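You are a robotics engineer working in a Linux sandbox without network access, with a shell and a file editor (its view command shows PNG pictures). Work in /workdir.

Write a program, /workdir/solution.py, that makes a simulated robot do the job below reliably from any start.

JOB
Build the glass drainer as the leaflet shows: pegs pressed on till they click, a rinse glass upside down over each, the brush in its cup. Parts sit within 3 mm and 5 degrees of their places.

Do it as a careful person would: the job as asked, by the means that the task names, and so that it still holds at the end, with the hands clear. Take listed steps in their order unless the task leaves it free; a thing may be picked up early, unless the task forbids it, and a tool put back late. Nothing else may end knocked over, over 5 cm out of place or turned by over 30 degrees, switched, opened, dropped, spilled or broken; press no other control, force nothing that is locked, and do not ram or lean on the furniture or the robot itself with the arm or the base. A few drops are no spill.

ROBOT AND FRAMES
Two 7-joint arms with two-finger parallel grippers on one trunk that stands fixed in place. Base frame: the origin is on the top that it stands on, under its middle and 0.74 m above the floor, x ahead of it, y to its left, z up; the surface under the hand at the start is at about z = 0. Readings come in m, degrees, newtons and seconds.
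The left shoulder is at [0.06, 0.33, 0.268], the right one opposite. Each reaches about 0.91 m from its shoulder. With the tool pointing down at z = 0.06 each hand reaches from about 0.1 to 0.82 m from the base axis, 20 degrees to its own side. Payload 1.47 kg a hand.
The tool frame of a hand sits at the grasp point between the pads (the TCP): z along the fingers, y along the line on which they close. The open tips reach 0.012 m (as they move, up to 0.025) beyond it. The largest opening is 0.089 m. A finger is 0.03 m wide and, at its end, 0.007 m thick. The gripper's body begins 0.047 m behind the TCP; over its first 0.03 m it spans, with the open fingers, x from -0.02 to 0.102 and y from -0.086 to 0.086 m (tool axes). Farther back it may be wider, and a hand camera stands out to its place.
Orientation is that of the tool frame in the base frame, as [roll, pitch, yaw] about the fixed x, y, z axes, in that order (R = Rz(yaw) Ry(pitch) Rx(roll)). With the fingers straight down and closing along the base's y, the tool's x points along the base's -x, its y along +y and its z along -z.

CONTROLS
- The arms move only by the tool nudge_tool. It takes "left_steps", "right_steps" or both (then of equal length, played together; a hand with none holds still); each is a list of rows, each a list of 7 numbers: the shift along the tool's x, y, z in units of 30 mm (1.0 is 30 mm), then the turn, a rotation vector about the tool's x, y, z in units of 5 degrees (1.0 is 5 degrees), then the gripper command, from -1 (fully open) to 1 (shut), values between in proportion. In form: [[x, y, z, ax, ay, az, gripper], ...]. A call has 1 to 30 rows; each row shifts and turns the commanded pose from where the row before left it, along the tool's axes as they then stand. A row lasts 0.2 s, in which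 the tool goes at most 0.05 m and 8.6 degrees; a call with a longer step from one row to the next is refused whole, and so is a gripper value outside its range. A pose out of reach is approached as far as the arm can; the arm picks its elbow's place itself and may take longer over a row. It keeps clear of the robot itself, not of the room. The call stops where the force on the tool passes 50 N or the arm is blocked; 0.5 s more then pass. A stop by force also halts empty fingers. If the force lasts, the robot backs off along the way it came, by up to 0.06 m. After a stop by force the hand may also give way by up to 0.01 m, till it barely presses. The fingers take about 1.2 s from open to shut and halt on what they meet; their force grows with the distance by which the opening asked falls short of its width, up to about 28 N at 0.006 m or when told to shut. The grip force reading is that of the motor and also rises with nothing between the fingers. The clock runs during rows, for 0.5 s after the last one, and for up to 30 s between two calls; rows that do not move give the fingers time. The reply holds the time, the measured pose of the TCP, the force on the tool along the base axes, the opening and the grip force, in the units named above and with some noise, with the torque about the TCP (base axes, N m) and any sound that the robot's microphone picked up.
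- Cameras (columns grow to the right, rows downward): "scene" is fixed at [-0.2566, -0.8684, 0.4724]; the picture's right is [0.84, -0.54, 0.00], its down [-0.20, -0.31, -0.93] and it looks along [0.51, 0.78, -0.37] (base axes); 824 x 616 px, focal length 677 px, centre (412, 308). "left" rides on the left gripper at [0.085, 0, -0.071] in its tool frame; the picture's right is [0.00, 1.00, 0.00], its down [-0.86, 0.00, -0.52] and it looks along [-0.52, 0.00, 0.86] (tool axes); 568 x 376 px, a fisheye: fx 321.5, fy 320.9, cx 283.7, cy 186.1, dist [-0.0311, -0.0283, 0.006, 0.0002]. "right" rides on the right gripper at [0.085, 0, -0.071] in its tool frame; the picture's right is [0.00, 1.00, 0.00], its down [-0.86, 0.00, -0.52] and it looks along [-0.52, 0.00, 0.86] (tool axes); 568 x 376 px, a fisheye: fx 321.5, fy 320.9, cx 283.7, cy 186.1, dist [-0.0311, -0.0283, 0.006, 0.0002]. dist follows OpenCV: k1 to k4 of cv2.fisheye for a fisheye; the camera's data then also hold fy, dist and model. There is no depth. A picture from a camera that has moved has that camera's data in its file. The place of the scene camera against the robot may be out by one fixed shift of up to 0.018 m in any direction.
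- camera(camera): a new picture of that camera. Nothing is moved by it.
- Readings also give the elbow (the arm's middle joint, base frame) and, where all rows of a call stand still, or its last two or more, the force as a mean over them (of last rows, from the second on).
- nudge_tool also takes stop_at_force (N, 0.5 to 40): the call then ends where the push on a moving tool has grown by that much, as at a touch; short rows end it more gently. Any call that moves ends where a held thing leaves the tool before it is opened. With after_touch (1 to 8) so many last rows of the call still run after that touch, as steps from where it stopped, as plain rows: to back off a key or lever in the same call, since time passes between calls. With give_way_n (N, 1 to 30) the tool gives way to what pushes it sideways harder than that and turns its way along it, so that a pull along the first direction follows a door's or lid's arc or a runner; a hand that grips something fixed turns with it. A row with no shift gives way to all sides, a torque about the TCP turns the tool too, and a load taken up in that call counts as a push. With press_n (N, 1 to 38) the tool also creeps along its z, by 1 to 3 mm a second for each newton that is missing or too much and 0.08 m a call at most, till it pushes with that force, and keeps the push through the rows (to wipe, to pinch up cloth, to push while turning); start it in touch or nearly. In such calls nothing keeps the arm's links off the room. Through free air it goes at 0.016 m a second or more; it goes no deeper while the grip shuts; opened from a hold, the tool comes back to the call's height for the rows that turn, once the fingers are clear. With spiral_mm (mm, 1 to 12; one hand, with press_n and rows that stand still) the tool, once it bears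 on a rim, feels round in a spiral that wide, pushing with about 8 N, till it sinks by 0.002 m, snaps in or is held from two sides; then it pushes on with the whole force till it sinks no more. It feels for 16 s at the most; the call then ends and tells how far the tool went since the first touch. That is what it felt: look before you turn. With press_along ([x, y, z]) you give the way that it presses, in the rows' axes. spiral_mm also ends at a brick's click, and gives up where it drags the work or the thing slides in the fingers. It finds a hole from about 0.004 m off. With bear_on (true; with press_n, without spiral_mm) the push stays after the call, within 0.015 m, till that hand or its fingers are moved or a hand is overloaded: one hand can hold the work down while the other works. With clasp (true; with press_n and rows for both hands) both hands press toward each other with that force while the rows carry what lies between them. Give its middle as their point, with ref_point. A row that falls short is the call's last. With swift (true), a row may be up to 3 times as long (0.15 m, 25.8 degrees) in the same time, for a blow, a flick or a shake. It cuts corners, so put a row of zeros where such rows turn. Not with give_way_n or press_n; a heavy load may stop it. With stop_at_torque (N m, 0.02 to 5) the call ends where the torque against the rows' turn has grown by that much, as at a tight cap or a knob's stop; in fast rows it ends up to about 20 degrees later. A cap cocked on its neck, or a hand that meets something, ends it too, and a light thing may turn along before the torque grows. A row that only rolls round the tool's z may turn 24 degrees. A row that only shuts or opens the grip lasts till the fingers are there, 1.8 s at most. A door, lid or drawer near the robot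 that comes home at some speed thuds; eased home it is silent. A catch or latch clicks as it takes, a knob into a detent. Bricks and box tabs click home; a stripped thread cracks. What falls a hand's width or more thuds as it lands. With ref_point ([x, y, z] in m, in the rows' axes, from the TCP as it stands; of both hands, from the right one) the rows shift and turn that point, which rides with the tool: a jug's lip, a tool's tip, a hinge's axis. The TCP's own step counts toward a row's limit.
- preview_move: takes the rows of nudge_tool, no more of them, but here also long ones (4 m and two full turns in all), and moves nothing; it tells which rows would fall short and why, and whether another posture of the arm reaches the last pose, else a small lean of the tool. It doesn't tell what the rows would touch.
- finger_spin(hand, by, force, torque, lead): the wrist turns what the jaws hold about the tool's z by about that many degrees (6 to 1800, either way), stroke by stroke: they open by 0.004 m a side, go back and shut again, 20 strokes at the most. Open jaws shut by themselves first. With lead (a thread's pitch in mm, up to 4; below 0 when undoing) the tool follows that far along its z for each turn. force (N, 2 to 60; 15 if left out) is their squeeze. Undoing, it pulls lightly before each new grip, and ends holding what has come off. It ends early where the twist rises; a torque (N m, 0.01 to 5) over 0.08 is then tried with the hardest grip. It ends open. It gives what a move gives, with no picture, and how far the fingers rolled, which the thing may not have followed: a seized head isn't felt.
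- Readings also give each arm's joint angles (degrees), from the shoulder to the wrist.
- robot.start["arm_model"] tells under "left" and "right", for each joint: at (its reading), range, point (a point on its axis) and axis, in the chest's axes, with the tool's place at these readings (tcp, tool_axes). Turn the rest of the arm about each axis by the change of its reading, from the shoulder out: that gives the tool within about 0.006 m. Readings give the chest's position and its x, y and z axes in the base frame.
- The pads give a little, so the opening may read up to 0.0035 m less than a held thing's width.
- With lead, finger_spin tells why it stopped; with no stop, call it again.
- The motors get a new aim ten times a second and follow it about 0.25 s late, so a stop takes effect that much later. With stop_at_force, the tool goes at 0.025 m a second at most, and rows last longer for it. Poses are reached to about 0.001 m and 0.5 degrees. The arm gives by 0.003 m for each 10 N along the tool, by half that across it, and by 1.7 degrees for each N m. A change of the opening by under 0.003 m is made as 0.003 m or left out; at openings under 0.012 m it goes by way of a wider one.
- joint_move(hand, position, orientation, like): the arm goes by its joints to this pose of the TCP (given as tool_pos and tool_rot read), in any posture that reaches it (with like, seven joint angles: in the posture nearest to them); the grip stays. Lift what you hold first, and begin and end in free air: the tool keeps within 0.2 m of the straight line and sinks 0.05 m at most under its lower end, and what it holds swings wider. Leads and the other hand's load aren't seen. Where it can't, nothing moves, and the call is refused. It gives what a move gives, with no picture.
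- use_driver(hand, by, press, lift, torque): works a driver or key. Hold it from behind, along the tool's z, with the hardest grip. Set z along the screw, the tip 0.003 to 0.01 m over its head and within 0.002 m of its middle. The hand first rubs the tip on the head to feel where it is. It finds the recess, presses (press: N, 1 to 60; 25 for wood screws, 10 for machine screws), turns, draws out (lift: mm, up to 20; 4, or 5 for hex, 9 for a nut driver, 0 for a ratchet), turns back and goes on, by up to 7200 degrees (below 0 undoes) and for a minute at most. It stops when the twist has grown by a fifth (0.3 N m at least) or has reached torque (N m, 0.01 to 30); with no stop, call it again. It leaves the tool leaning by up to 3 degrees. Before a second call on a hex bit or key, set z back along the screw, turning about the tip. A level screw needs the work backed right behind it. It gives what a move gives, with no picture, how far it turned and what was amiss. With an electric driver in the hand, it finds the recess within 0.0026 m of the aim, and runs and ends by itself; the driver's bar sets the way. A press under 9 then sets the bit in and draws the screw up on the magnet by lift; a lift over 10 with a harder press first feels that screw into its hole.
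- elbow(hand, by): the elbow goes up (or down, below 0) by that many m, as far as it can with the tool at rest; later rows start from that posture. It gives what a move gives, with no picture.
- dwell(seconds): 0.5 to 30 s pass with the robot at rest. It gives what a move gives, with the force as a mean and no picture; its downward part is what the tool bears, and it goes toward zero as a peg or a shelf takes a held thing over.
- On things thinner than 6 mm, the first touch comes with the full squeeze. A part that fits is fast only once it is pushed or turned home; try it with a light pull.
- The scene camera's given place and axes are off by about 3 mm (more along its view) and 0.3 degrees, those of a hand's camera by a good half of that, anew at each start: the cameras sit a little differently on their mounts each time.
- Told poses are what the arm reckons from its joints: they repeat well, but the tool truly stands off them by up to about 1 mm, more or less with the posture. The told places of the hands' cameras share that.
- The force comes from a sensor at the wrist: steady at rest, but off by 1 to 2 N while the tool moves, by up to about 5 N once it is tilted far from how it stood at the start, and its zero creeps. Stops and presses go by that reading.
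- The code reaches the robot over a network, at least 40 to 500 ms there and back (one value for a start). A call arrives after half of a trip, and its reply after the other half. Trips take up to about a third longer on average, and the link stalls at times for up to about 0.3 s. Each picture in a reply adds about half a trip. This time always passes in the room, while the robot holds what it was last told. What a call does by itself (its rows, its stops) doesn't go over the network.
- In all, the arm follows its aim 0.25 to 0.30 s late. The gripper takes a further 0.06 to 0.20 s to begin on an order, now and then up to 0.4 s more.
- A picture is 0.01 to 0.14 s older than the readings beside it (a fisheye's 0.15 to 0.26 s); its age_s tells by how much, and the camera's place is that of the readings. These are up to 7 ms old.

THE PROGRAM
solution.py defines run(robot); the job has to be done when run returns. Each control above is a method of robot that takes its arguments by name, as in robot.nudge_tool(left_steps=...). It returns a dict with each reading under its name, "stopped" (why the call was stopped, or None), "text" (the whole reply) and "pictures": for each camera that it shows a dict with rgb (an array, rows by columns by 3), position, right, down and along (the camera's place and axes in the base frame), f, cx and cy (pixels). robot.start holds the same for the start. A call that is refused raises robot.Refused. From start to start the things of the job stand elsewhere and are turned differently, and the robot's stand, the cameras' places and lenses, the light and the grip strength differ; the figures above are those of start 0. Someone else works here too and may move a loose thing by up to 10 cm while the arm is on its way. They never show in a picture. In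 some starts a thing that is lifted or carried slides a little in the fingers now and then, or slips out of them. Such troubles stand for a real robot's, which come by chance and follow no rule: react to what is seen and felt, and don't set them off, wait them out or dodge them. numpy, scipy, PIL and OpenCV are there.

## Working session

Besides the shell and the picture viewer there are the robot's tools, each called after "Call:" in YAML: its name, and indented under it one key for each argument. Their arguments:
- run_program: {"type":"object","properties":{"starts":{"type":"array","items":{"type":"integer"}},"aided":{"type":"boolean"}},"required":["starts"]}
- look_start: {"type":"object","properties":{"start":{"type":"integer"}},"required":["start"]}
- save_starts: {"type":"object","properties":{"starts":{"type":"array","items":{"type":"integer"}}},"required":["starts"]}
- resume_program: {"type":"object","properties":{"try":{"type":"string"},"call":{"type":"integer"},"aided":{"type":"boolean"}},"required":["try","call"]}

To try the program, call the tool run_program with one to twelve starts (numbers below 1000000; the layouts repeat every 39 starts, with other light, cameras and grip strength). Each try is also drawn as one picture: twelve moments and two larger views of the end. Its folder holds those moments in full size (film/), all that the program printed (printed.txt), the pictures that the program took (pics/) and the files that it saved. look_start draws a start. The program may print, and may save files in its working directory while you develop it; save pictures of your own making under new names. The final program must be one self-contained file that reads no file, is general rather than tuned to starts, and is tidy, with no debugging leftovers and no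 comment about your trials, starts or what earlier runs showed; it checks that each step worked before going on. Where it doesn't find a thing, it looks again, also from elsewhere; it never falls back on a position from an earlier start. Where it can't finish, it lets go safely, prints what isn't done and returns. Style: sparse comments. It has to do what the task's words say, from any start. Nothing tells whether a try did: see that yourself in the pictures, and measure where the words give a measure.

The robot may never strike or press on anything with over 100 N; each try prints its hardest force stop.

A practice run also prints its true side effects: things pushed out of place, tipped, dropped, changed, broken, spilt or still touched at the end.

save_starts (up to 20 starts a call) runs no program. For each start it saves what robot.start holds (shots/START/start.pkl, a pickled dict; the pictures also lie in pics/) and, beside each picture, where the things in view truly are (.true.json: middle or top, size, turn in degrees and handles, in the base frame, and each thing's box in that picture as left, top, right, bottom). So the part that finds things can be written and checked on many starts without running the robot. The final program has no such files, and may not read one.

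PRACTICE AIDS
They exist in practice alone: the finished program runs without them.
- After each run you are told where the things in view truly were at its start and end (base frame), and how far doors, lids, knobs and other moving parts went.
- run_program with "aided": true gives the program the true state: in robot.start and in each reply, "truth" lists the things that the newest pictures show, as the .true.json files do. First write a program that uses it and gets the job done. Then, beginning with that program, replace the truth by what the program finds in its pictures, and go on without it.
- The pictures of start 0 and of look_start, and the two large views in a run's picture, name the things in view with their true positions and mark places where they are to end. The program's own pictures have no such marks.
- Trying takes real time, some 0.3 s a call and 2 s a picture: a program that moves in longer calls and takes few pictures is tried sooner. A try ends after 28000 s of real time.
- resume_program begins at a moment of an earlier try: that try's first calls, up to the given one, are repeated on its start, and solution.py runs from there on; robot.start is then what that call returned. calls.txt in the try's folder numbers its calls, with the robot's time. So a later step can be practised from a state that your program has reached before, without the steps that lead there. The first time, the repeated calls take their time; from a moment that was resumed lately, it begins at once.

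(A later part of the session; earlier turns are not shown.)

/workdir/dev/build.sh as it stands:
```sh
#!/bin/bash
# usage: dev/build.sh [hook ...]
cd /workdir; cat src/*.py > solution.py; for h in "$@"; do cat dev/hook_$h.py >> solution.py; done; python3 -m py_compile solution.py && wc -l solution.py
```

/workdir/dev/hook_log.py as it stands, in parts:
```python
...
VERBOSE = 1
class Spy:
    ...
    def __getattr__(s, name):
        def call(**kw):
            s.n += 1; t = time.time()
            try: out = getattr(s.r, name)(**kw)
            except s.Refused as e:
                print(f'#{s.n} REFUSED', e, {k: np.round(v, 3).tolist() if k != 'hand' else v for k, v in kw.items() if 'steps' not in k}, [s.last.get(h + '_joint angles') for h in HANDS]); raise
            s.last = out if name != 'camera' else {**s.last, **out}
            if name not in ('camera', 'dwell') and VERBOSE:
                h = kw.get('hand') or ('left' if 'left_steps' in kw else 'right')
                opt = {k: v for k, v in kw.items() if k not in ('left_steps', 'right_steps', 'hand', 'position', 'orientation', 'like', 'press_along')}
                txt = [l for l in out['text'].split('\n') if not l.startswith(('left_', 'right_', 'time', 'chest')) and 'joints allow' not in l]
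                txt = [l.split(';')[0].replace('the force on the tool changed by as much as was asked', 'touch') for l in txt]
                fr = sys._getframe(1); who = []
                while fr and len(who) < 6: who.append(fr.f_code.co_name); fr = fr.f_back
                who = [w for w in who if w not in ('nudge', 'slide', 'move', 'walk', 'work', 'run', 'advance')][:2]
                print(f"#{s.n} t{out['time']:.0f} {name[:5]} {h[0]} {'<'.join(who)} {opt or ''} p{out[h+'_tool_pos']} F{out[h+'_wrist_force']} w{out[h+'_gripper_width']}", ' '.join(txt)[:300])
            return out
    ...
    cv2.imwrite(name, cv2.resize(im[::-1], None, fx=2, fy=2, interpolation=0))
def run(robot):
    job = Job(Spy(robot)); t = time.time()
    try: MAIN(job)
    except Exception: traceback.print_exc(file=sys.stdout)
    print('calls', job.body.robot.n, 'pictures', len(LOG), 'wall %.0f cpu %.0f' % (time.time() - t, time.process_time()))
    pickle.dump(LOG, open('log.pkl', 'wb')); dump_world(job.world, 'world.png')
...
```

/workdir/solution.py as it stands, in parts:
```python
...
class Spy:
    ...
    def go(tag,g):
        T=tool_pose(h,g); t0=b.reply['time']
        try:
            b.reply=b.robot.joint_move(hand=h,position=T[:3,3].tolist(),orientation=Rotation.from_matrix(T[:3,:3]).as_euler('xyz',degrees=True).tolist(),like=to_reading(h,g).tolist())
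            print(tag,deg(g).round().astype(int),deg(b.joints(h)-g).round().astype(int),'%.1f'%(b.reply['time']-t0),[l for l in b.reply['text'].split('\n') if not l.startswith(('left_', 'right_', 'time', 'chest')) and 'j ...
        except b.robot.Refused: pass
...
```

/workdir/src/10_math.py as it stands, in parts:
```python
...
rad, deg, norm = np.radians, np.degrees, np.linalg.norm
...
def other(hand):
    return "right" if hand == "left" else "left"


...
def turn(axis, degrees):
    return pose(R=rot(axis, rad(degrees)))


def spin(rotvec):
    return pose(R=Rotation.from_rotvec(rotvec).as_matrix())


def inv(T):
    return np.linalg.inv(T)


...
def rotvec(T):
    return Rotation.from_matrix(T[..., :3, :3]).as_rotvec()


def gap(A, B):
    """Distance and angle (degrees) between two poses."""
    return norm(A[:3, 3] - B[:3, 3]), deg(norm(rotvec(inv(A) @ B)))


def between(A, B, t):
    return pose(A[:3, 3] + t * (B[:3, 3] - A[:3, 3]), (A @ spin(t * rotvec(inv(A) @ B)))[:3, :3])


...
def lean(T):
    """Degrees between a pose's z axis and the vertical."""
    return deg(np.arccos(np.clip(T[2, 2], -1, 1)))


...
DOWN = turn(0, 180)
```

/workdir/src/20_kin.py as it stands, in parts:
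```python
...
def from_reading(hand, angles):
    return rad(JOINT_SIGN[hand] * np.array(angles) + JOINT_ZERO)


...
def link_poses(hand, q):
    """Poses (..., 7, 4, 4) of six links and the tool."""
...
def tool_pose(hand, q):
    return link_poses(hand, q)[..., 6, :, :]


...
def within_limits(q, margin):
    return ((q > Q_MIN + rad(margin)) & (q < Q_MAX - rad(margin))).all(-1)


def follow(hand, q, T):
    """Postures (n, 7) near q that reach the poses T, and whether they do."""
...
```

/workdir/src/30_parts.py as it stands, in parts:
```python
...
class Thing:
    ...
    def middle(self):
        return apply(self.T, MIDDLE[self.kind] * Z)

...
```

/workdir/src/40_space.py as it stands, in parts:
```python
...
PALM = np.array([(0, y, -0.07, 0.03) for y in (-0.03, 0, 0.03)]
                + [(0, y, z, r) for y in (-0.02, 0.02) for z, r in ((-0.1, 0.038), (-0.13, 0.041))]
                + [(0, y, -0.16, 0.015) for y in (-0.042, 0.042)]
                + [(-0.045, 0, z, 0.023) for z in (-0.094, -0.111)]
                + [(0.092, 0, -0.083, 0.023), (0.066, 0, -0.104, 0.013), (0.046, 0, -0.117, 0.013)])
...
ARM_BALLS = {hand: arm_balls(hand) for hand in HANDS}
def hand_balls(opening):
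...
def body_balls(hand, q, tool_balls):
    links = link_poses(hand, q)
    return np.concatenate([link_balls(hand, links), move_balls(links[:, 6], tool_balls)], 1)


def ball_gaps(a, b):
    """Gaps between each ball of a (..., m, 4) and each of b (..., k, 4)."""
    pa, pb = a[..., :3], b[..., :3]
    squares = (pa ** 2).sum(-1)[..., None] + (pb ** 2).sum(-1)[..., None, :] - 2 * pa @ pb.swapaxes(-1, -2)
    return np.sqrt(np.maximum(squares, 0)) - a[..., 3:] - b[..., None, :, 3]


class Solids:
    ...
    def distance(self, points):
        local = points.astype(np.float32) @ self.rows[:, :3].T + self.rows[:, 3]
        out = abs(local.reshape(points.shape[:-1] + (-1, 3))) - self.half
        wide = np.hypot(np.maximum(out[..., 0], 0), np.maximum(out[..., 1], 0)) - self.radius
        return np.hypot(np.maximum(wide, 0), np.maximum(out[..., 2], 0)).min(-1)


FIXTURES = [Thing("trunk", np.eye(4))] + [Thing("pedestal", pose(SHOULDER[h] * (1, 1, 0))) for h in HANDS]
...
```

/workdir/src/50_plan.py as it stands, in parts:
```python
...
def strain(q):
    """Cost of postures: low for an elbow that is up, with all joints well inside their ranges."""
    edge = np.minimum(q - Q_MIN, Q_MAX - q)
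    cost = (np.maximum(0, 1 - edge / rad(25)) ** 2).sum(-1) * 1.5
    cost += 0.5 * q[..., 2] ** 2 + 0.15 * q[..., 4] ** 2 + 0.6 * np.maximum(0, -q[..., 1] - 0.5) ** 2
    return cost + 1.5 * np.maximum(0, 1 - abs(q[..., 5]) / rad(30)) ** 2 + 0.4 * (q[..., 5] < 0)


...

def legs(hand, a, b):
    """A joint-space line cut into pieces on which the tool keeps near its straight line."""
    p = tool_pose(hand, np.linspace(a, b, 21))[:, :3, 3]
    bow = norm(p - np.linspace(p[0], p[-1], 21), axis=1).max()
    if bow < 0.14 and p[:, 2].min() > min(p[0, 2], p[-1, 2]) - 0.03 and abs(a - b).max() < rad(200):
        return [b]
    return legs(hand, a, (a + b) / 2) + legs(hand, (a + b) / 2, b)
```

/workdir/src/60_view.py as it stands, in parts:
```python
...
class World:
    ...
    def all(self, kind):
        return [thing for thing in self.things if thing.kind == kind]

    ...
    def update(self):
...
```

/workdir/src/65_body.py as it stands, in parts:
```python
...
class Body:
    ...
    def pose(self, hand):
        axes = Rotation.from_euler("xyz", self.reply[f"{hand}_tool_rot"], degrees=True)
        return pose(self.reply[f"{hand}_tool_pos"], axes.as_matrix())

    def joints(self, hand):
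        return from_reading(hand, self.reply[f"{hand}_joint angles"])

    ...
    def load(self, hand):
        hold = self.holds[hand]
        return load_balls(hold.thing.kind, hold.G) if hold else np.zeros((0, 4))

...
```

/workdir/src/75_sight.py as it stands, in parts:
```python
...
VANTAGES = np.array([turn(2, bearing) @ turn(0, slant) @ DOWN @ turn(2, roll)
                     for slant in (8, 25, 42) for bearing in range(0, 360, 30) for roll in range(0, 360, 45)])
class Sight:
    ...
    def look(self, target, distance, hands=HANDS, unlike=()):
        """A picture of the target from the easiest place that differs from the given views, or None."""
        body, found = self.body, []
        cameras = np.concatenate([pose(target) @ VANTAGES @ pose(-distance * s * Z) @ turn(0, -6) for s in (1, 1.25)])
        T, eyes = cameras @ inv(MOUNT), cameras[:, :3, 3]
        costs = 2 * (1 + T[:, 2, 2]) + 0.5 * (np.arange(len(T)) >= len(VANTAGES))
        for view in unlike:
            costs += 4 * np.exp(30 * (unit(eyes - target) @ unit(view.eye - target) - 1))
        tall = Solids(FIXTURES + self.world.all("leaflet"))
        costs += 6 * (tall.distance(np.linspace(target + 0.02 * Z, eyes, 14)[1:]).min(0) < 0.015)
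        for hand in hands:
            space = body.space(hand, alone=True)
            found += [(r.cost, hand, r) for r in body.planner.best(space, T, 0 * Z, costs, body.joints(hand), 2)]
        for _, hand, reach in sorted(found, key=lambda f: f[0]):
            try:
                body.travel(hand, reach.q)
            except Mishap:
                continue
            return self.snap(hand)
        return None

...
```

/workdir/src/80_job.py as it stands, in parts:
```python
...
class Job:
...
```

```bash
cd /workdir; python3 - <<'E'
s=open('src/50_plan.py').read()
a=s.index('def legs(')
s=s[:a]+'''def legs(hand, a, b):
    """A joint-space line cut into pieces that joint_move follows faithfully: short where the wrist bends back."""
    p = tool_pose(hand, np.linspace(a, b, 21))[:, :3, 3]
    bow = norm(p - np.linspace(p[0], p[-1], 21), axis=1).max()
    longest = rad([100] * 6 + [200]) if b[5] > rad(10) else rad([16, 16, 20, 16, 24, 20, 40])
    if bow < 0.14 and p[:, 2].min() > min(p[0, 2], p[-1, 2]) - 0.03 and (abs(a - b) < longest).all():
        return [b]
    return legs(hand, a, (a + b) / 2) + legs(hand, (a + b) / 2, b)
'''
s=s.replace("+ 0.4 * (q[..., 5] < 0)","+ 1.0 * (q[..., 5] < 0)")
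open('src/50_plan.py','w').write(s)
s=open('src/75_sight.py').read()
s=s.replace("for s in (1, 1.25)])","for s in (1, 1.35)])")
s=s.replace("costs = 2 * (1 + T[:, 2, 2]) + 0.5 * (np.arange(len(T)) >= len(VANTAGES))","costs = 2 * (1 + T[:, 2, 2]) + 0.5 * (np.arange(len(T)) >= len(VANTAGES)) + 15 * np.maximum(0, 0.15 - T[:, 0, 3])")
open('src/75_sight.py','w').write(s)
s=open('dev/hook_log.py').read()
s=s.replace("except s.Refused as e:\n","except s.Refused as e:\n                s.n -= 1\n")
s=s.replace("            if name not in ('camera', 'dwell') and VERBOSE:","""            if name == 'joint_move':
                h = kw['hand']; q = from_reading(h, [kw['like'], out[h + '_joint angles']]); e = link_poses(h, q)[:, 3, :3, 3]
                if norm(e[0] - e[1]) > .012: print(f'#{s.n} POSTURE OFF', round(norm(e[0] - e[1]), 3), deg(q).round().tolist())
            if name not in ('camera', 'dwell') and (VERBOSE > 1 or VERBOSE and (out['stopped'] or 'heard' in out['text'])):""")
s=s.replace("def run(robot):","""_advance = Job.advance
def advance(self, *a):
    b = self.body
    pickle.dump(dict(world={**vars(self.world), 'things': [vars(t) for t in self.world.things]}, asked=b.asked, extra=getattr(self.sight, 'shifts', None)), open(f'state_{b.robot.n}.pkl', 'wb'))
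    print(f'== #{b.robot.n} t{b.reply["time"]:.0f} advance', a)
    return _advance(self, *a)
Job.advance = advance
_choose = Job.choose
def choose(self, *a):
    w = _choose(self, *a)
    print('  way', w.hand, w.thing.middle.round(3), 'tilt %.0f' % lean(w.pick.T @ DOWN), 'second' if w.second else 'stop' if w.stop else '', 'cost %.1f' % w.cost)
    return w
Job.choose = choose
def restore(job, name):
    d = pickle.load(open('/workdir/runs/' + name, 'rb')); vars(job.world).update(d['world']); job.body.asked = d['asked']
    def make(v): t = Thing(v['kind'], v['T']); vars(t).update(v); return t
    job.world.things = [make(v) for v in job.world.things]
    if d['extra'] is not None: job.sight.shifts = d['extra']
    job.sight.begin = lambda: None
def run(robot):""")
open('dev/hook_log.py','w').write(s)
E
dev/build.sh log true
```

```text
1340 solution.py
```

Call:
run_program:
  starts: [2,0,29]
  aided: true

```text
start 2: the program ran to its end; ended at 467 s after 246 calls; force stops 0; side effects: none; picture: runs/011_start2/film.png
truly, at the start (base frame, m): drip pan middle [0.592, 0.537, 0.009], turned -123.0 degrees; rinse glass middle [0.18, 0.33, 0.036], turned 147.0 degrees; rinse glass middle [0.309, 0.052, 0.036], turned -145.0 degrees; rinse glass middle [0.159, 0.085, 0.036], turned -67.0 degrees; glass brush middle [0.35, -0.081, 0.06], turned -130.0 degrees; drying peg middle [0.719, 0.416, 0.014], turned 138.0 degrees; drying peg middle [0.357, 0.506, 0.014], turned 36.0 degrees; drying peg middle [0.344, 0.398, 0.014], turned 7.0 degrees; glass drainer leaflet middle [0.669, 0.086, 0.133], turned -134.0 degrees; drainer base middle [0.396, 0.241, 0.024], turned -135.0 degrees
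truly, at the end (base frame, m): drip pan middle [0.412, 0.257, 0.031], turned -135.0 degrees; rinse glass middle [0.18, 0.33, 0.036], turned 147.0 degrees; rinse glass middle [0.462, 0.308, 0.062], turned 88.0 degrees; rinse glass middle [0.412, 0.257, 0.062], turned 88.0 degrees; glass brush middle [0.35, -0.081, 0.06], turned -130.0 degrees; drying peg middle [0.362, 0.207, 0.054], turned -73.0 degrees; drying peg middle [0.461, 0.306, 0.054], turned -72.0 degrees; drying peg middle [0.411, 0.256, 0.054], turned -75.0 degrees; drainer base middle [0.396, 0.241, 0.024], turned -135.0 degrees
10 advance ('peg', 2)
  way left [0.719 0.416 0.014] tilt 25 stop cost 2.6
  confirm peg [0. 0.]
  confirm peg [0. 0.]
#141 t245 nudge l lower<set_down {'stop_at_force': 3} p[0.2064, -0.0711, 0.0521] F[1.1, 0.5, 0.5] w0.0168 stopped in row 7 (left hand): touch
== #143 t247 advance ('peg', 2)
  way left [ 0.198 -0.056  0.028] tilt 0  cost 0.9
  confirm peg [0.0049 0.    ]
  confirm peg [0. 0.]
#158 t271 nudge l lower<seat {'stop_at_force': 4} p[0.3621, 0.2066, 0.0895] F[0.7, 0.4, 0.5] w0.0168 stopped in row 7 (left hand): touch
#159 t274 nudge l seat {'press_n': 30, 'spiral_mm': 4} p[0.3624, 0.2067, 0.0767] F[0.1, 0.3, 0.4] w0.0168 the left tool went since the first touch: [0.0, 0.0001, -0.0116] heard: snap stopped in row 3 (left hand): it sank and bears again, or is held from two sides
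== #163 t278 advance ('glass', 0)
  way right [0.309 0.052 0.036] tilt 0 second cost 0.5
  confirm glass [0. 0.]
  confirm glass [0. 0.]
#176 POSTURE OFF 0.013 [[94.0, -32.0, -12.0, 18.0, -120.0, 55.0, -135.0], [89.0, -32.0, -7.0, 19.0, -119.0, 53.0, -134.0]]
#195 t349 nudge l lower<seat {'stop_at_force': 3} p[0.4613, 0.3064, 0.0952] F[0.6, 0.0, 0.4] w0.05 stopped in row 3 (left hand): touch
== #200 t370 advance ('glass', 1)
  way right [0.159 0.085 0.036] tilt 0 second cost 0.0
  confirm glass [0. 0.]
  confirm glass [0. 0.]
#212 POSTURE OFF 0.015 [[114.0, -29.0, -25.0, 29.0, -105.0, 58.0, -146.0], [108.0, -28.0, -20.0, 29.0, -104.0, 56.0, -145.0]]
#231 t427 nudge l lower<seat {'stop_at_force': 3} p[0.4121, 0.2572, 0.0952] F[0.7, 0.2, 0.1] w0.05 stopped in row 4 (left hand): touch
== #236 t448 advance ('glass', 2)
  way right [0.18  0.33  0.036] tilt 15 second cost 1.1
  confirm glass [0. 0.]
  confirm glass [0. 0.]
Traceback (most recent call last):
  File "solution.py", line 1316, in run
    try: MAIN(job)
         ~~~~^^^^^
  File "solution.py", line 1247, in work
    self.advance(kind, seat)
    ~~~~~~~~~~~~^^^^^^^^^^^^
  File "solution.py", line 1300, in advance
    return _advance(self, *a)
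  File "solution.py", line 1235, in advance
    self.take(way)
    ~~~~~~~~~^^^^^
  File "solution.py", line 1163, in take
    body.move(hand, pose(start * back) @ T, pose(end * back) @ T, stop_at_force=6)
    ~~~~~~~~~^^^^^^^^^^^^^^^^^^^^^^^^^^^^^^^^^^^^^^^^^^^^^^^^^^^^^^^^^^^^^^^^^^^^^
  File "solution.py", line 1012, in move
    raise Mishap(f"the {hand} hand stopped short ({stopped})")
<run_path>.Mishap: the right hand stopped short (None)
calls 246 pictures 47 wall 739 cpu 56

start 0: the program ran to its end; ended at 107 s after 67 calls; force stops 0; side effects: dr peg1 is still touched; picture: runs/011_start0/film.png
truly, at the start (base frame, m): drip pan middle [0.108, 0.174, 0.009], turned 4.0 degrees; rinse glass middle [0.414, -0.245, 0.036], turned 41.0 degrees; rinse glass middle [0.346, -0.406, 0.036], turned 0.0 degrees; rinse glass middle [0.2, -0.418, 0.036], turned 141.0 degrees; glass brush middle [0.306, -0.473, 0.06], turned -98.0 degrees; drying peg middle [0.144, -0.118, 0.014], turned 128.0 degrees; drying peg middle [0.383, -0.137, 0.014], turned 91.0 degrees; drying peg middle [0.145, 0.052, 0.014], turned 164.0 degrees; glass drainer leaflet middle [0.593, -0.293, 0.133], turned -89.0 degrees; drainer base middle [0.26, -0.2, 0.024], turned -90.0 degrees
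truly, at the end (base frame, m): drip pan middle [0.259, -0.178, 0.031], turned -90.0 degrees; rinse glass middle [0.414, -0.245, 0.036], turned 41.0 degrees; rinse glass middle [0.346, -0.406, 0.036], turned 0.0 degrees; rinse glass middle [0.2, -0.418, 0.036], turned 141.0 degrees; glass brush middle [0.306, -0.473, 0.06], turned -98.0 degrees; drying peg middle [0.144, -0.118, 0.014], turned 128.0 degrees; drying peg middle [0.383, -0.12, 0.087], turned 92.0 degrees; drying peg middle [0.145, 0.052, 0.014], turned 164.0 degrees; drainer base middle [0.26, -0.2, 0.024], turned -90.0 degrees; glass drainer leaflet middle [0.593, -0.293, 0.133], turned -89.0 degrees
== #36 t52 advance ('pan', 0)
  way right [0.108 0.174 0.008] tilt 0  cost 0.7
  confirm pan [0. 0.]
  confirm pan [0. 0.]
#52 t81 nudge r lower<seat {'stop_at_force': 3} p[0.2597, -0.1779, 0.038] F[0.0, 0.1, 0.4] w0.0838 stopped in row 6 (right hand): touch
== #56 t85 advance ('peg', 0)
  way right [ 0.383 -0.137  0.014] tilt 25 stop cost 2.3
  confirm peg [0. 0.]
  confirm peg [0. 0.]
#66 REFUSED it found no way there; nothing moved {'hand': 'right', 'position': [0.397, 0.032, 0.113], 'orientation': [-180.0, -67.5, -75.0], 'like': [70.527, 55.692, -7.224, 68.555, -34.716, 110.621, 143.095]} [[39.5, -20.0, 0.4, 84.9, 0.0, 110.0, -122.9], [41.7, 10.1, 3.4, 126.1, -20.5, 63.6, -33.4]]
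Traceback (most recent call last):
  File "solution.py", line 1023, in walk
    self.reply = self.robot.joint_move(hand=hand, position=T[:3, 3].tolist(),
                 ~~~~~~~~~~~~~~~~~~~~~^^^^^^^^^^^^^^^^^^^^^^^^^^^^^^^^^^^^^^^
  File "solution.py", line 1263, in call
    try: out = getattr(s.r, name)(**kw)
               ~~~~~~~~~~~~~~~~~~^^^^^^
Refused: it found no way there; nothing moved

During handling of the above exception, another exception occurred:

Traceback (most recent call last):
  File "solution.py", line 1316, in run
    try: MAIN(job)
         ~~~~^^^^^
  File "solution.py", line 1247, in work
    self.advance(kind, seat)
    ~~~~~~~~~~~~^^^^^^^^^^^^
  File "solution.py", line 1300, in advance
    return _advance(self, *a)
  File "solution.py", line 1237, in advance
    return self.set_down(way.hand, *way.stop)
           ~~~~~~~~~~~~~^^^^^^^^^^^^^^^^^^^^^
  File "solution.py", line 1185, in set_down
    body.travel(hand, put.q_hover, put.q)
    ~~~~~~~~~~~^^^^^^^^^^^^^^^^^^^^^^^^^^
  File "solution.py", line 1050, in travel
    self.walk(hand, path)
    ~~~~~~~~~^^^^^^^^^^^^
  File "solution.py", line 1027, in walk
    raise Mishap(f"the {hand} arm refused a move ({refusal})")
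<run_path>.Mishap: the right arm refused a move (it found no way there; nothing moved)
calls 66 pictures 20 wall 156 cpu 11

start 29: the program ran to its end; ended at 62 s after 39 calls; force stops 0; side effects: none; picture: runs/011_start29/film.png
truly, at the start (base frame, m): drip pan middle [0.055, -0.143, 0.009], turned -155.0 degrees; rinse glass middle [0.759, -0.306, 0.036], turned 100.0 degrees; rinse glass middle [0.387, -0.461, 0.036], turned -93.0 degrees; rinse glass middle [0.471, -0.537, 0.036], turned 140.0 degrees; glass brush middle [0.539, -0.396, 0.06], turned -61.0 degrees; drying peg middle [0.444, -0.113, 0.014], turned 36.0 degrees; drying peg middle [0.293, -0.337, 0.014], turned -80.0 degrees; drying peg middle [0.282, -0.009, 0.014], turned 63.0 degrees; glass drainer leaflet middle [0.588, -0.005, 0.133], turned -54.0 degrees; drainer base middle [0.396, -0.241, 0.024], turned -45.0 degrees
truly, at the end (base frame, m): drip pan middle [0.055, -0.143, 0.009], turned -155.0 degrees; rinse glass middle [0.759, -0.306, 0.036], turned 100.0 degrees; rinse glass middle [0.387, -0.461, 0.036], turned -93.0 degrees; rinse glass middle [0.471, -0.537, 0.036], turned 140.0 degrees; glass brush middle [0.539, -0.396, 0.06], turned -61.0 degrees; drying peg middle [0.444, -0.113, 0.014], turned 36.0 degrees; drying peg middle [0.293, -0.337, 0.014], turned -80.0 degrees; drying peg middle [0.282, -0.009, 0.014], turned 63.0 degrees; drainer base middle [0.396, -0.241, 0.024], turned -45.0 degrees; glass drainer leaflet middle [0.588, -0.005, 0.133], turned -54.0 degrees
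== #36 t56 advance ('pan', 0)
  way left [ 0.055 -0.143  0.008] tilt 0  cost 0.8
#38 REFUSED it found no way there; nothing moved {'hand': 'left', 'position': [0.055, -0.143, 0.091], 'orientation': [180.0, -0.0, 25.0], 'like': [67.979, 13.082, 22.996, 126.486, -7.64, 41.694, 121.158]} [[67.1, 18.9, -4.6, 113.5, -14.9, 62.7, 119.9], [-0.2, -19.8, 0.0, 84.7, 0.2, 110.3, 30.5]]
Traceback (most recent call last):
  File "solution.py", line 1023, in walk
    self.reply = self.robot.joint_move(hand=hand, position=T[:3, 3].tolist(),
                 ~~~~~~~~~~~~~~~~~~~~~^^^^^^^^^^^^^^^^^^^^^^^^^^^^^^^^^^^^^^^
  File "solution.py", line 1263, in call
    try: out = getattr(s.r, name)(**kw)
               ~~~~~~~~~~~~~~~~~~^^^^^^
Refused: it found no way there; nothing moved

During handling of the above exception, another exception occurred:

Traceback (most recent call last):
  File "solution.py", line 1316, in run
    try: MAIN(job)
         ~~~~^^^^^
  File "solution.py", line 1247, in work
    self.advance(kind, seat)
    ~~~~~~~~~~~~^^^^^^^^^^^^
  File "solution.py", line 1300, in advance
    return _advance(self, *a)
  File "solution.py", line 1235, in advance
    self.take(way)
    ~~~~~~~~~^^^^^
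  File "solution.py", line 1155, in take
    body.travel(hand, way.pick.q_hover, way.pick.q)
    ~~~~~~~~~~~^^^^^^^^^^^^^^^^^^^^^^^^^^^^^^^^^^^^
  File "solution.py", line 1050, in travel
    self.walk(hand, path)
    ~~~~~~~~~^^^^^^^^^^^^
  File "solution.py", line 1027, in walk
    raise Mishap(f"the {hand} arm refused a move ({refusal})")
<run_path>.Mishap: the left arm refused a move (it found no way there; nothing moved)
calls 38 pictures 12 wall 87 cpu 5
```

```bash
cd /workdir; ls -l --time-style=full-iso runs/011_*/calls.txt runs/010*/calls.txt runs/011_*/log.pkl| cut -c25-; cat > dev/hook_x.py <<'E'

def MAIN(job):
    global VERBOSE; VERBOSE=0
    b=job.body; r=b.robot.r
    def prev(h,*Ts):
        P=[b.pose(h),*Ts]
        rows=[[*map(float,(inv(a)@c)[:3,3]/.03),*map(float,deg(rotvec(inv(a)@c))/5),-1] for a,c in zip(P,P[1:])]
        t=time.time(); o=r.preview_move(**{h+'_steps':rows}); return o['text'],time.time()-t
    for h,p,yaws in (('left',(.055,-.143),(25,205)),('left',(.17,-.33),(0,90)),('left',(.1,0),(0,90)),('right',(.17,-.33),(0,90))):
        for y in yaws:
            R=(turn(2,y)@DOWN)[:3,:3]
            print(h,p,y,prev(h,pose([.3,p[1],.3],R),*[pose([*p,z],R) for z in (.3,.2,.15,.12,.09,.06,.03,.016)]))
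E
dev/build.sh log true x
```

```text
    576 1970-01-01 00:00:00.000000000 +0000 runs/010_start2/calls.txt
   1215 1970-01-01 00:00:00.000000000 +0000 runs/011_start0/calls.txt
  47516 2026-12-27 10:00:06.398368789 +0000 runs/011_start0/log.pkl
   5076 1970-01-01 00:00:00.000000000 +0000 runs/011_start2/calls.txt
 119594 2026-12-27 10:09:48.495784600 +0000 runs/011_start2/log.pkl
    692 1970-01-01 00:00:00.000000000 +0000 runs/011_start29/calls.txt
  27460 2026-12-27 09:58:56.817966062 +0000 runs/011_start29/log.pkl
1352 solution.py
```

Call:
resume_program:
  try: "011_start29"
  call: 38
  aided: true

```text
start 29: the program ran to its end; ended at 63 s after 8 calls; force stops 0; side effects: none; picture: runs/012_start29/film.png
truly, at the start (base frame, m): drip pan middle [0.055, -0.143, 0.009], turned -155.0 degrees; rinse glass middle [0.759, -0.306, 0.036], turned 100.0 degrees; rinse glass middle [0.387, -0.461, 0.036], turned -93.0 degrees; rinse glass middle [0.471, -0.537, 0.036], turned 140.0 degrees; glass brush middle [0.539, -0.396, 0.06], turned -61.0 degrees; drying peg middle [0.444, -0.113, 0.014], turned 36.0 degrees; drying peg middle [0.293, -0.337, 0.014], turned -80.0 degrees; drying peg middle [0.282, -0.009, 0.014], turned 63.0 degrees; glass drainer leaflet middle [0.588, -0.005, 0.133], turned -54.0 degrees; drainer base middle [0.396, -0.241, 0.024], turned -45.0 degrees
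truly, at the end (base frame, m): drip pan middle [0.055, -0.143, 0.009], turned -155.0 degrees; rinse glass middle [0.759, -0.306, 0.036], turned 100.0 degrees; rinse glass middle [0.387, -0.461, 0.036], turned -93.0 degrees; rinse glass middle [0.471, -0.537, 0.036], turned 140.0 degrees; glass brush middle [0.539, -0.396, 0.06], turned -61.0 degrees; drying peg middle [0.444, -0.113, 0.014], turned 36.0 degrees; drying peg middle [0.293, -0.337, 0.014], turned -80.0 degrees; drying peg middle [0.282, -0.009, 0.014], turned 63.0 degrees; drainer base middle [0.396, -0.241, 0.024], turned -45.0 degrees; glass drainer leaflet middle [0.588, -0.005, 0.133], turned -54.0 degrees
left (0.055, -0.143) 25 ('left hand would fall short: row 2, 3, 4, 5, 6, 7, 8, 9 (row 2: the arm would meet the other arm; short by 0.018 m and 0.0 degrees; another posture of the arm reaches the last pose)', 1.0813860893249512)
left (0.055, -0.143) 205 ("left hand would fall short: row 1, 2, 3, 4, 5, 6, 7, 8, 9 (row 1: the arm would meet the robot's body; short by 0.073 m and 52.0 degrees; another posture of the arm reaches the last pose)", 0.9834973812103271)
left (0.17, -0.33) 0 ('left hand would fall short: row 1, 2, 3, 4, 5, 6, 7, 8, 9 (row 1: the arm is stretched; short by 0.049 m and 8.0 degrees; no clear posture reaches the last pose from here; it does with the tool turned by [-21.0, 21.0, 0.0] degrees about the base axes)', 1.0566844940185547)
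left (0.17, -0.33) 90 ('left hand would fall short: row 1, 2, 3, 4, 5, 6, 7, 8, 9 (row 1: the arm is stretched; short by 0.058 m and 8.0 degrees; no clear posture reaches the last pose from here)', 0.9702389240264893)
left (0.1, 0) 0 ('every row is in reach', 0.29049158096313477)
left (0.1, 0) 90 ("left hand would fall short: row 8, 9 (row 8: the arm would meet the robot's body; short by 0.033 m and 0.0 degrees; no clear posture reaches the last pose from here)", 1.1544287204742432)
right (0.17, -0.33) 0 ("right hand would fall short: row 3, 4, 5, 6, 7, 8, 9 (row 3: the arm would meet the robot's body; short by 0.029 m and 0.0 degrees; no clear posture reaches the last pose from here; it does with the tool turned by [0.0, 15.0, 0.0] degrees about the base axes)", 0.937084436416626)
right (0.17, -0.33) 90 ("right hand would fall short: row 2, 3, 4, 5, 6, 7, 8, 9 (row 2: the arm would meet the robot's body; short by 0.019 m and 0.0 degrees; no clear posture reaches the last pose from here)", 1.1862895488739014)
calls 0 pictures 0 wall 8 cpu 1
```

```bash
cd /workdir; cat runs/012_start29/printed.txt | cut -c1-900
```

```text
left (0.055, -0.143) 25 ('left hand would fall short: row 2, 3, 4, 5, 6, 7, 8, 9 (row 2: the arm would meet the other arm; short by 0.018 m and 0.0 degrees; another posture of the arm reaches the last pose)', 1.0813860893249512)
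left (0.055, -0.143) 205 ("left hand would fall short: row 1, 2, 3, 4, 5, 6, 7, 8, 9 (row 1: the arm would meet the robot's body; short by 0.073 m and 52.0 degrees; another posture of the arm reaches the last pose)", 0.9834973812103271)
left (0.17, -0.33) 0 ('left hand would fall short: row 1, 2, 3, 4, 5, 6, 7, 8, 9 (row 1: the arm is stretched; short by 0.049 m and 8.0 degrees; no clear posture reaches the last pose from here; it does with the tool turned by [-21.0, 21.0, 0.0] degrees about the base axes)', 1.0566844940185547)
left (0.17, -0.33) 90 ('left hand would fall short: row 1, 2, 3, 4, 5, 6, 7, 8, 9 (row 1: the arm is stretched; short by 0.058 m and 8.0 degrees; no clear posture reaches the last pose from here)', 0.9702389240264893)
left (0.1, 0) 0 ('every row is in reach', 0.29049158096313477)
left (0.1, 0) 90 ("left hand would fall short: row 8, 9 (row 8: the arm would meet the robot's body; short by 0.033 m and 0.0 degrees; no clear posture reaches the last pose from here)", 1.1544287204742432)
right (0.17, -0.33) 0 ("right hand would fall short: row 3, 4, 5, 6, 7, 8, 9 (row 3: the arm would meet the robot's body; short by 0.029 m and 0.0 degrees; no clear posture reaches the last pose from here; it does with the tool turned by [0.0, 15.0, 0.0] degrees about the base axes)", 0.937084436416626)
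right (0.17, -0.33) 90 ("right hand would fall short: row 2, 3, 4, 5, 6, 7, 8, 9 (row 2: the arm would meet the robot's body; short by 0.019 m and 0.0 degrees; no clear posture reaches the last pose from here)", 1.1862895488739014)
calls 0 pictures 0 wall 8 cpu 1
```

```bash
cd /workdir; cat > dev/hook_x.py <<'E'

import re
def MAIN(job):
    global VERBOSE; VERBOSE=0
    b=job.body; r=b.robot.r; out=[]
    rng=np.random.default_rng(0)
    def probe(tag,h,T0,way):
        n=27; P=[b.pose(h),pose([*T0[:2,3],max(T0[2,3],.25)],T0[:3,:3])]+[pose(way*.004*i)@T0 for i in range(n)]
        q=b.joints(h)[None]; Q=[]
        for a,c in zip(P,P[1:]):
            k=1+int(max(gap(a,c)[0]/.03,gap(a,c)[1]/6))
            for i in range(k): q,ok=follow(h,q,between(a,c,(i+1)/k)[None])
            if not ok[0] or not within_limits(q[0],3): return
            Q.append(q[0])
        rows=[[*map(float,(inv(a)@c)[:3,3]/.03),*map(float,deg(rotvec(inv(a)@c))/5),-1] for a,c in zip(P,P[1:])]
        try: t=r.preview_move(**{h+'_steps':rows})['text']
        except r.Refused as e: return
        m=re.search(r'\(row (\d+): ([^;]*); short by ([\d.]+)',t)
        out.append((tag,h,np.array(Q),int(m[1])-1 if m else None,m[2] if m else '',float(m[3]) if m else 0,b.joints(other(h))))
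        return True
    for tag,h,c,r0,az,N in (('trunk','left',(0,0),.2,(-40,80),40),('other','left',(.06,-.33),.23,(30,100),40),('own','left',(.06,.33),.26,(-60,20),25)):
        k=0
        while k<N:
            a=rad(rng.uniform(*az)); d=np.array([np.cos(a),np.sin(a),0])
            T=pose(np.array([*c,rng.choice([.02,.06,.12])])+r0*d)@spin(np.cross(Z,d)*rad(rng.choice([0,20,40])))@turn(2,rng.uniform(-180,180))@DOWN
            k+=bool(probe(tag,h,T,-d))
    pickle.dump(out,open('probe.pkl','wb'))
E
dev/build.sh log true x; cat > /tmp/pr.py <<'E'
import pickle,sys,glob
exec(''.join(open(f).read() for f in sorted(glob.glob('src/[1-4]*.py'))))
np.set_printoptions(linewidth=200,suppress=True)
S=Solids(FIXTURES); R=[]
for tag,h,Q,row,why,short,qo in pickle.load(open(sys.argv[1],'rb')):
    q=Q[-1 if row is None else row]; B=body_balls(h,q[None],hand_balls(.089))[0]; idx=np.r_[ARM_BALLS[h][0],[6]*len(PALM),[7]*22]
    g=S.distance(B[:,:3])-B[:,3]; g[idx<2]=9; i=g.argmin()
    O=body_balls(other(h),qo[None],hand_balls(.089))[0]; go=ball_gaps(B,O); a,c=np.unravel_index(go.argmin(),go.shape)
    gs=ball_gaps(B[idx>=5],B[idx<=1]); 
    R.append((tag,why[19:28],'%s %s row %s sh %.0f fix %3.0f l%d z%.2f | oth %3.0f l%d-%d | self %3.0f'%(tag,why[19:28],row,short*1e3,g[i]*1e3,idx[i],B[i,2],go.min()*1e3,idx[a],idx[c],gs.min()*1e3)))
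for r in sorted(R):
    if ' row 0' not in r[2] and ' row 1 ' not in r[2]: print(r[2])
E
```

```text
1367 solution.py
```

Call:
resume_program:
  try: "011_start29"
  call: 38
  aided: true

```text
start 29: the program ran to its end; ended at 90 s after 105 calls; force stops 0; side effects: none; picture: runs/013_start29/film.png
truly, at the start (base frame, m): drip pan middle [0.055, -0.143, 0.009], turned -155.0 degrees; rinse glass middle [0.759, -0.306, 0.036], turned 100.0 degrees; rinse glass middle [0.387, -0.461, 0.036], turned -93.0 degrees; rinse glass middle [0.471, -0.537, 0.036], turned 140.0 degrees; glass brush middle [0.539, -0.396, 0.06], turned -61.0 degrees; drying peg middle [0.444, -0.113, 0.014], turned 36.0 degrees; drying peg middle [0.293, -0.337, 0.014], turned -80.0 degrees; drying peg middle [0.282, -0.009, 0.014], turned 63.0 degrees; glass drainer leaflet middle [0.588, -0.005, 0.133], turned -54.0 degrees; drainer base middle [0.396, -0.241, 0.024], turned -45.0 degrees
truly, at the end (base frame, m): drip pan middle [0.055, -0.143, 0.009], turned -155.0 degrees; rinse glass middle [0.759, -0.306, 0.036], turned 100.0 degrees; rinse glass middle [0.387, -0.461, 0.036], turned -93.0 degrees; rinse glass middle [0.471, -0.537, 0.036], turned 140.0 degrees; glass brush middle [0.539, -0.396, 0.06], turned -61.0 degrees; drying peg middle [0.444, -0.113, 0.014], turned 36.0 degrees; drying peg middle [0.293, -0.337, 0.014], turned -80.0 degrees; drying peg middle [0.282, -0.009, 0.014], turned 63.0 degrees; drainer base middle [0.396, -0.241, 0.024], turned -45.0 degrees; glass drainer leaflet middle [0.588, -0.005, 0.133], turned -54.0 degrees
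calls 0 pictures 0 wall 79 cpu 7
```

```bash
cd /workdir; python3 /tmp/pr.py runs/013_start29/probe.pkl
```

```text
other  row None sh 0 fix   8 l4 z0.28 | oth  19 l6-1 | self 260
other  row None sh 0 fix  13 l7 z0.09 | oth  41 l6-1 | self 269
other  row None sh 0 fix  17 l5 z0.16 | oth  46 l6-0 | self 243
other  row None sh 0 fix  21 l7 z0.03 | oth  53 l5-1 | self 310
other  row None sh 0 fix  23 l6 z0.11 | oth   5 l5-1 | self 334
other  row None sh 0 fix  24 l6 z0.12 | oth  42 l6-0 | self 272
other  row None sh 0 fix  24 l7 z0.13 | oth  14 l7-0 | self 321
other  row None sh 0 fix  25 l6 z0.16 | oth  26 l6-0 | self 322
other  row None sh 0 fix  27 l6 z0.16 | oth  28 l6-0 | self 329
other  row None sh 0 fix  28 l5 z0.27 | oth  27 l6-1 | self 265
other  row None sh 0 fix  30 l6 z0.16 | oth  30 l6-0 | self 283
other  row None sh 0 fix  30 l7 z0.05 | oth  72 l7-0 | self 280
other  row None sh 0 fix  30 l7 z0.15 | oth  35 l7-1 | self 317
other  row None sh 0 fix  31 l6 z0.16 | oth  28 l6-1 | self 278
other  row None sh 0 fix  32 l7 z0.02 | oth  45 l5-1 | self 278
other  row None sh 0 fix  33 l7 z0.04 | oth  79 l5-1 | self 285
other  row None sh 0 fix  34 l7 z0.02 | oth  57 l5-1 | self 313
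other  row None sh 0 fix  35 l7 z0.13 | oth   6 l6-1 | self 298
other  row None sh 0 fix  37 l7 z0.02 | oth  48 l5-1 | self 282
other  row None sh 0 fix  38 l5 z0.24 | oth  43 l5-1 | self 273
other  row None sh 0 fix  43 l7 z0.07 | oth  40 l6-1 | self 295
other  row None sh 0 fix  45 l6 z0.16 | oth  44 l6-1 | self 296
other  row None sh 0 fix  45 l6 z0.18 | oth  40 l6-0 | self 302
other  row None sh 0 fix  52 l7 z0.07 | oth  85 l6-0 | self 297
other  row None sh 0 fix  57 l7 z0.07 | oth  83 l6-0 | self 301
other  row None sh 0 fix  65 l7 z0.06 | oth  80 l6-1 | self 297
other  row None sh 0 fix  67 l7 z0.12 | oth  30 l6-1 | self 268
other  row None sh 0 fix -41 l5 z0.22 | oth  18 l6-1 | self 191
other the other row 12 sh 5 fix  56 l7 z0.16 | oth   3 l6-1 | self 282
other the other row 16 sh 4 fix  53 l6 z0.10 | oth  -0 l5-1 | self 287
other the other row 21 sh 4 fix  30 l6 z0.14 | oth   3 l5-1 | self 313
other the other row 25 sh 5 fix  46 l6 z0.21 | oth  -5 l6-1 | self 333
other the other row 25 sh 7 fix  54 l7 z0.12 | oth  -2 l6-1 | self 279
other the other row 26 sh 4 fix  26 l5 z0.33 | oth  -0 l6-1 | self 269
other the robot row 19 sh 6 fix  24 l7 z0.07 | oth  35 l5-1 | self 329
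other the robot row 23 sh 5 fix  20 l7 z0.11 | oth  18 l5-1 | self 330
other the robot row 25 sh 4 fix   5 l6 z0.13 | oth  23 l6-0 | self 262
own  row None sh 0 fix  42 l7 z0.09 | oth 332 l5-1 | self  76
own  row None sh 0 fix  48 l7 z0.13 | oth 375 l6-1 | self  59
own  row None sh 0 fix  50 l6 z0.20 | oth 423 l1-1 | self  35
own  row None sh 0 fix  50 l7 z0.13 | oth 426 l1-1 | self  61
own  row None sh 0 fix  51 l7 z0.18 | oth 398 l6-1 | self  41
own  row None sh 0 fix  53 l7 z0.18 | oth 420 l1-1 | self  44
own  row None sh 0 fix  57 l7 z0.05 | oth 316 l5-1 | self  97
own  row None sh 0 fix  58 l7 z0.04 | oth 362 l5-1 | self 103
own  row None sh 0 fix  58 l7 z0.13 | oth 425 l1-1 | self  60
own  row None sh 0 fix  60 l7 z0.04 | oth 374 l5-1 | self 115
own  row None sh 0 fix  60 l7 z0.07 | oth 424 l1-1 | self  76
own  row None sh 0 fix  60 l7 z0.09 | oth 432 l6-1 | self  76
own  row None sh 0 fix  60 l7 z0.15 | oth 383 l6-1 | self  66
own  row None sh 0 fix  61 l7 z0.15 | oth 366 l6-1 | self  67
own  row None sh 0 fix  62 l7 z0.04 | oth 356 l5-1 | self 122
own  row None sh 0 fix  62 l7 z0.13 | oth 416 l1-1 | self  66
own  row None sh 0 fix  63 l6 z0.16 | oth 323 l5-1 | self  63
own  row None sh 0 fix  63 l7 z0.13 | oth 424 l1-1 | self  70
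own  row None sh 0 fix  63 l7 z0.14 | oth 397 l6-1 | self  69
own  row None sh 0 fix  64 l7 z0.08 | oth 256 l5-1 | self  91
own  row None sh 0 fix  72 l7 z0.12 | oth 386 l7-1 | self  80
own  row None sh 0 fix  72 l7 z0.14 | oth 426 l1-1 | self  79
own  row None sh 0 fix  89 l7 z0.07 | oth 415 l5-1 | self 111
own  row None sh 0 fix  92 l7 z0.07 | oth 433 l1-1 | self 110
own  row None sh 0 fix  93 l6 z0.22 | oth 355 l6-1 | self  71
trunk  row None sh 0 fix   1 l6 z0.13 | oth  93 l6-1 | self 250
trunk  row None sh 0 fix   1 l7 z0.13 | oth 218 l7-1 | self  80
trunk  row None sh 0 fix   3 l6 z0.09 | oth 152 l5-1 | self 234
trunk  row None sh 0 fix   4 l7 z0.09 | oth 209 l6-1 | self 184
trunk  row None sh 0 fix   5 l7 z0.08 | oth 208 l7-1 | self 170
trunk  row None sh 0 fix   7 l7 z0.08 | oth 109 l6-1 | self 255
trunk  row None sh 0 fix   9 l7 z0.07 | oth 152 l5-1 | self 260
trunk  row None sh 0 fix   9 l7 z0.11 | oth 164 l7-1 | self 186
trunk  row None sh 0 fix   9 l7 z0.11 | oth 189 l7-1 | self 184
trunk  row None sh 0 fix  -0 l7 z0.13 | oth 189 l6-1 | self 138
trunk  row None sh 0 fix  -1 l6 z0.13 | oth  88 l5-1 | self 252
trunk  row None sh 0 fix  -1 l7 z0.13 | oth 127 l6-1 | self 235
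trunk  row None sh 0 fix  -3 l7 z0.13 | oth 147 l6-1 | self 186
trunk  row None sh 0 fix  -4 l7 z0.07 | oth  93 l5-1 | self 236
trunk  row None sh 0 fix  -4 l7 z0.11 | oth 144 l6-1 | self 139
trunk  row None sh 0 fix  -4 l7 z0.11 | oth 153 l6-1 | self 179
trunk  row None sh 0 fix  -4 l7 z0.11 | oth 186 l7-1 | self 138
trunk  row None sh 0 fix  -4 l7 z0.11 | oth 194 l6-1 | self 140
trunk  row None sh 0 fix  -4 l7 z0.12 | oth 149 l6-1 | self 208
trunk  row None sh 0 fix  -5 l6 z0.13 | oth 214 l6-1 | self 105
trunk  row None sh 0 fix  -9 l6 z0.14 | oth 240 l6-1 | self  55
trunk  row None sh 0 fix  13 l7 z0.14 | oth  72 l6-1 | self 278
trunk  row None sh 0 fix  15 l7 z0.14 | oth 123 l7-1 | self 261
trunk  row None sh 0 fix  16 l7 z0.11 | oth 216 l6-1 | self 153
trunk  row None sh 0 fix  21 l7 z0.11 | oth 182 l6-1 | self  79
trunk  row None sh 0 fix  21 l7 z0.11 | oth 191 l6-1 | self 136
trunk  row None sh 0 fix -12 l7 z0.13 | oth 121 l6-1 | self 266
trunk  row None sh 0 fix -12 l7 z0.13 | oth 151 l6-1 | self 225
trunk  row None sh 0 fix -12 l7 z0.13 | oth 234 l6-1 | self 142
trunk  row None sh 0 fix -18 l6 z0.14 | oth 228 l7-1 | self  78
trunk  row None sh 0 fix -19 l6 z0.14 | oth 123 l5-1 | self 232
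trunk  row None sh 0 fix -19 l6 z0.14 | oth 212 l6-1 | self 123
trunk  row None sh 0 fix -20 l6 z0.13 | oth 199 l6-1 | self 121
trunk  row None sh 0 fix -25 l6 z0.13 | oth 156 l6-1 | self 166
trunk the robot row 24 sh 3 fix -10 l6 z0.10 | oth 101 l5-1 | self 251
trunk the robot row 26 sh 3 fix -16 l7 z0.09 | oth 131 l5-1 | self 285
trunk the robot row 27 sh 3 fix   3 l7 z0.04 | oth 135 l5-1 | self 276
trunk the robot row 27 sh 4 fix  -1 l7 z0.04 | oth 297 l6-1 | self  63
trunk the robot row 27 sh 6 fix -14 l7 z0.09 | oth 226 l6-1 | self 188
trunk the robot row 27 sh 6 fix -25 l6 z0.13 | oth 111 l5-1 | self 205
```

```bash
cd /workdir; cat > /tmp/pr2.py <<'E'
import pickle,sys,glob
exec(''.join(open(f).read() for f in sorted(glob.glob('src/[1-4]*.py'))))
np.set_printoptions(linewidth=200,suppress=True)
S=Solids(FIXTURES)
def rep(h,a,b,o,w=.089):
    qo=from_reading(other(h),o)
    for q in np.linspace(from_reading(h,a),from_reading(h,b),6):
        B=body_balls(h,q[None],hand_balls(w))[0]; idx=np.r_[ARM_BALLS[h][0],[6]*len(PALM),[7]*22]
        g=S.distance(B[:,:3])-B[:,3]; g[idx<2]=9; i=g.argmin()
        O=body_balls(other(h),qo[None],hand_balls(.089))[0]; go=ball_gaps(B,O); a_,c=np.unravel_index(go.argmin(),go.shape)
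        print(tool_pose(h,q)[:3,3].round(3),'fix %3.0f l%d %s | oth %3.0f l%d-%d | self %3.0f %3.0f'%(g[i]*1e3,idx[i],B[i].round(2),go.min()*1e3,idx[a_],idx[c],ball_gaps(B[idx>=5],B[idx<=3]).min()*1e3,ball_gaps(B[idx>=6],B[idx==4]).min()*1e3))
    print()
rep('left',[67.1, 18.9, -4.6, 113.5, -14.9, 62.7, 119.9],[67.979, 13.082, 22.996, 126.486, -7.64, 41.694, 121.158],[-0.2, -19.8, 0.0, 84.7, 0.2, 110.3, 30.5])
rep('right',[41.7, 10.1, 3.4, 126.1, -20.5, 63.6, -33.4],[70.527, 55.692, -7.224, 68.555, -34.716, 110.621, 143.095],[39.5, -20.0, 0.4, 84.9, 0.0, 110.0, -122.9])
L=pickle.load(open('runs/011_start2/log.pkl','rb'))
r=L[-1]['reply']; r0=L[-2]['reply']
rep('right',r0['right_joint angles'],r['right_joint angles'],r['left_joint angles'],.08); print(r)
E
python3 /tmp/pr2.py; tail -5 runs/011_start2/calls.txt
```

```text
[ 0.318 -0.058  0.103] fix 161 l7 [ 0.26 -0.03  0.16  0.01] | oth 172 l5-1 | self  84  68
[ 0.269 -0.087  0.096] fix 117 l7 [ 0.21 -0.05  0.15  0.01] | oth 127 l5-1 | self  84  68
[ 0.217 -0.11   0.091] fix  75 l7 [ 0.17 -0.06  0.15  0.01] | oth  85 l5-1 | self  84  68
[ 0.164 -0.127  0.089] fix  41 l7 [ 0.12 -0.07  0.15  0.01] | oth  48 l5-1 | self  84  68
[ 0.109 -0.138  0.089] fix  33 l7 [ 0.07 -0.08  0.14  0.01] | oth  24 l5-1 | self  84  68
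[ 0.055 -0.143  0.091] fix  31 l7 [ 0.02 -0.08  0.14  0.01] | oth  11 l6-1 | self  84  69

[ 0.383 -0.097  0.103] fix 215 l7 [ 0.31 -0.08  0.15  0.01] | oth 165 l4-7 | self  84  72
[ 0.397 -0.073  0.104] fix 234 l7 [ 0.33 -0.01  0.13  0.01] | oth 126 l4-7 | self  84  62
[ 0.408 -0.049  0.104] fix 236 l2 [ 0.16 -0.17  0.5   0.05] | oth  96 l3-7 | self  84  50
[ 0.413 -0.023  0.105] fix 212 l2 [ 0.17 -0.14  0.47  0.05] | oth  86 l3-7 | self  84  51
[0.41  0.004 0.108] fix 183 l2 [ 0.16 -0.1   0.43  0.05] | oth  96 l3-7 | self  84  65
[0.397 0.032 0.113] fix 150 l2 [ 0.15 -0.07  0.39  0.05] | oth  96 l3-7 | self  84  73

[0.188 0.317 0.148] fix  34 l7 [0.14 0.31 0.14 0.  ] | oth  12 l6-1 | self  84  71
[0.188 0.317 0.141] fix  33 l7 [0.14 0.31 0.13 0.  ] | oth  11 l6-1 | self  84  71
[0.187 0.318 0.135] fix  32 l7 [0.14 0.31 0.13 0.  ] | oth  11 l6-1 | self  84  71
[0.187 0.319 0.128] fix  30 l7 [0.14 0.28 0.16 0.02] | oth  11 l6-1 | self  84  71
[0.186 0.319 0.122] fix  29 l7 [0.14 0.28 0.16 0.02] | oth  12 l6-1 | self  84  71
[0.185 0.32  0.115] fix  28 l7 [0.13 0.27 0.16 0.01] | oth  13 l6-1 | self  84  71

{'left_tool_pos': [0.3642, 0.4407, 0.5369], 'left_tool_rot': [-176.6, 3.6, -117.3], 'left_wrist_force': [0.5, -0.1, -0.2], 'left_mean force': [0.48, -0.14, -0.15], 'left_moment': [0.02, 0.06, 0.0], 'left_gripper_width': 0.064, 'left_grasp_force': 0.2, 'left_joint angles': [-20.1, -20.0, 0.0, 84.9, 0.1, 110.1, -137.4], 'left_elbow': [0.0121, 0.3131, 0.5609], 'right_tool_pos': [0.185, 0.32, 0.1149], 'right_tool_rot': [-179.8, -14.7, 119.8], 'right_wrist_force': [0.3, 0.3, 0.1], 'right_mean force': [0.41, 0.16, 0.2], 'right_moment': [-0.03, 0.02, 0.04], 'right_gripper_width': 0.08, 'right_grasp_force': 0.0, 'right_joint angles': [69.5, 36.6, 8.8, 88.5, 7.1, 44.8, -48.3],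 'right_elbow': [0.1281, -0.1241, 0.472]}
242 462.1 s camera
243 464.4 s nudge_tool
244 465.4 s dwell
245 465.5 s camera
246 466.9 s nudge_tool
```

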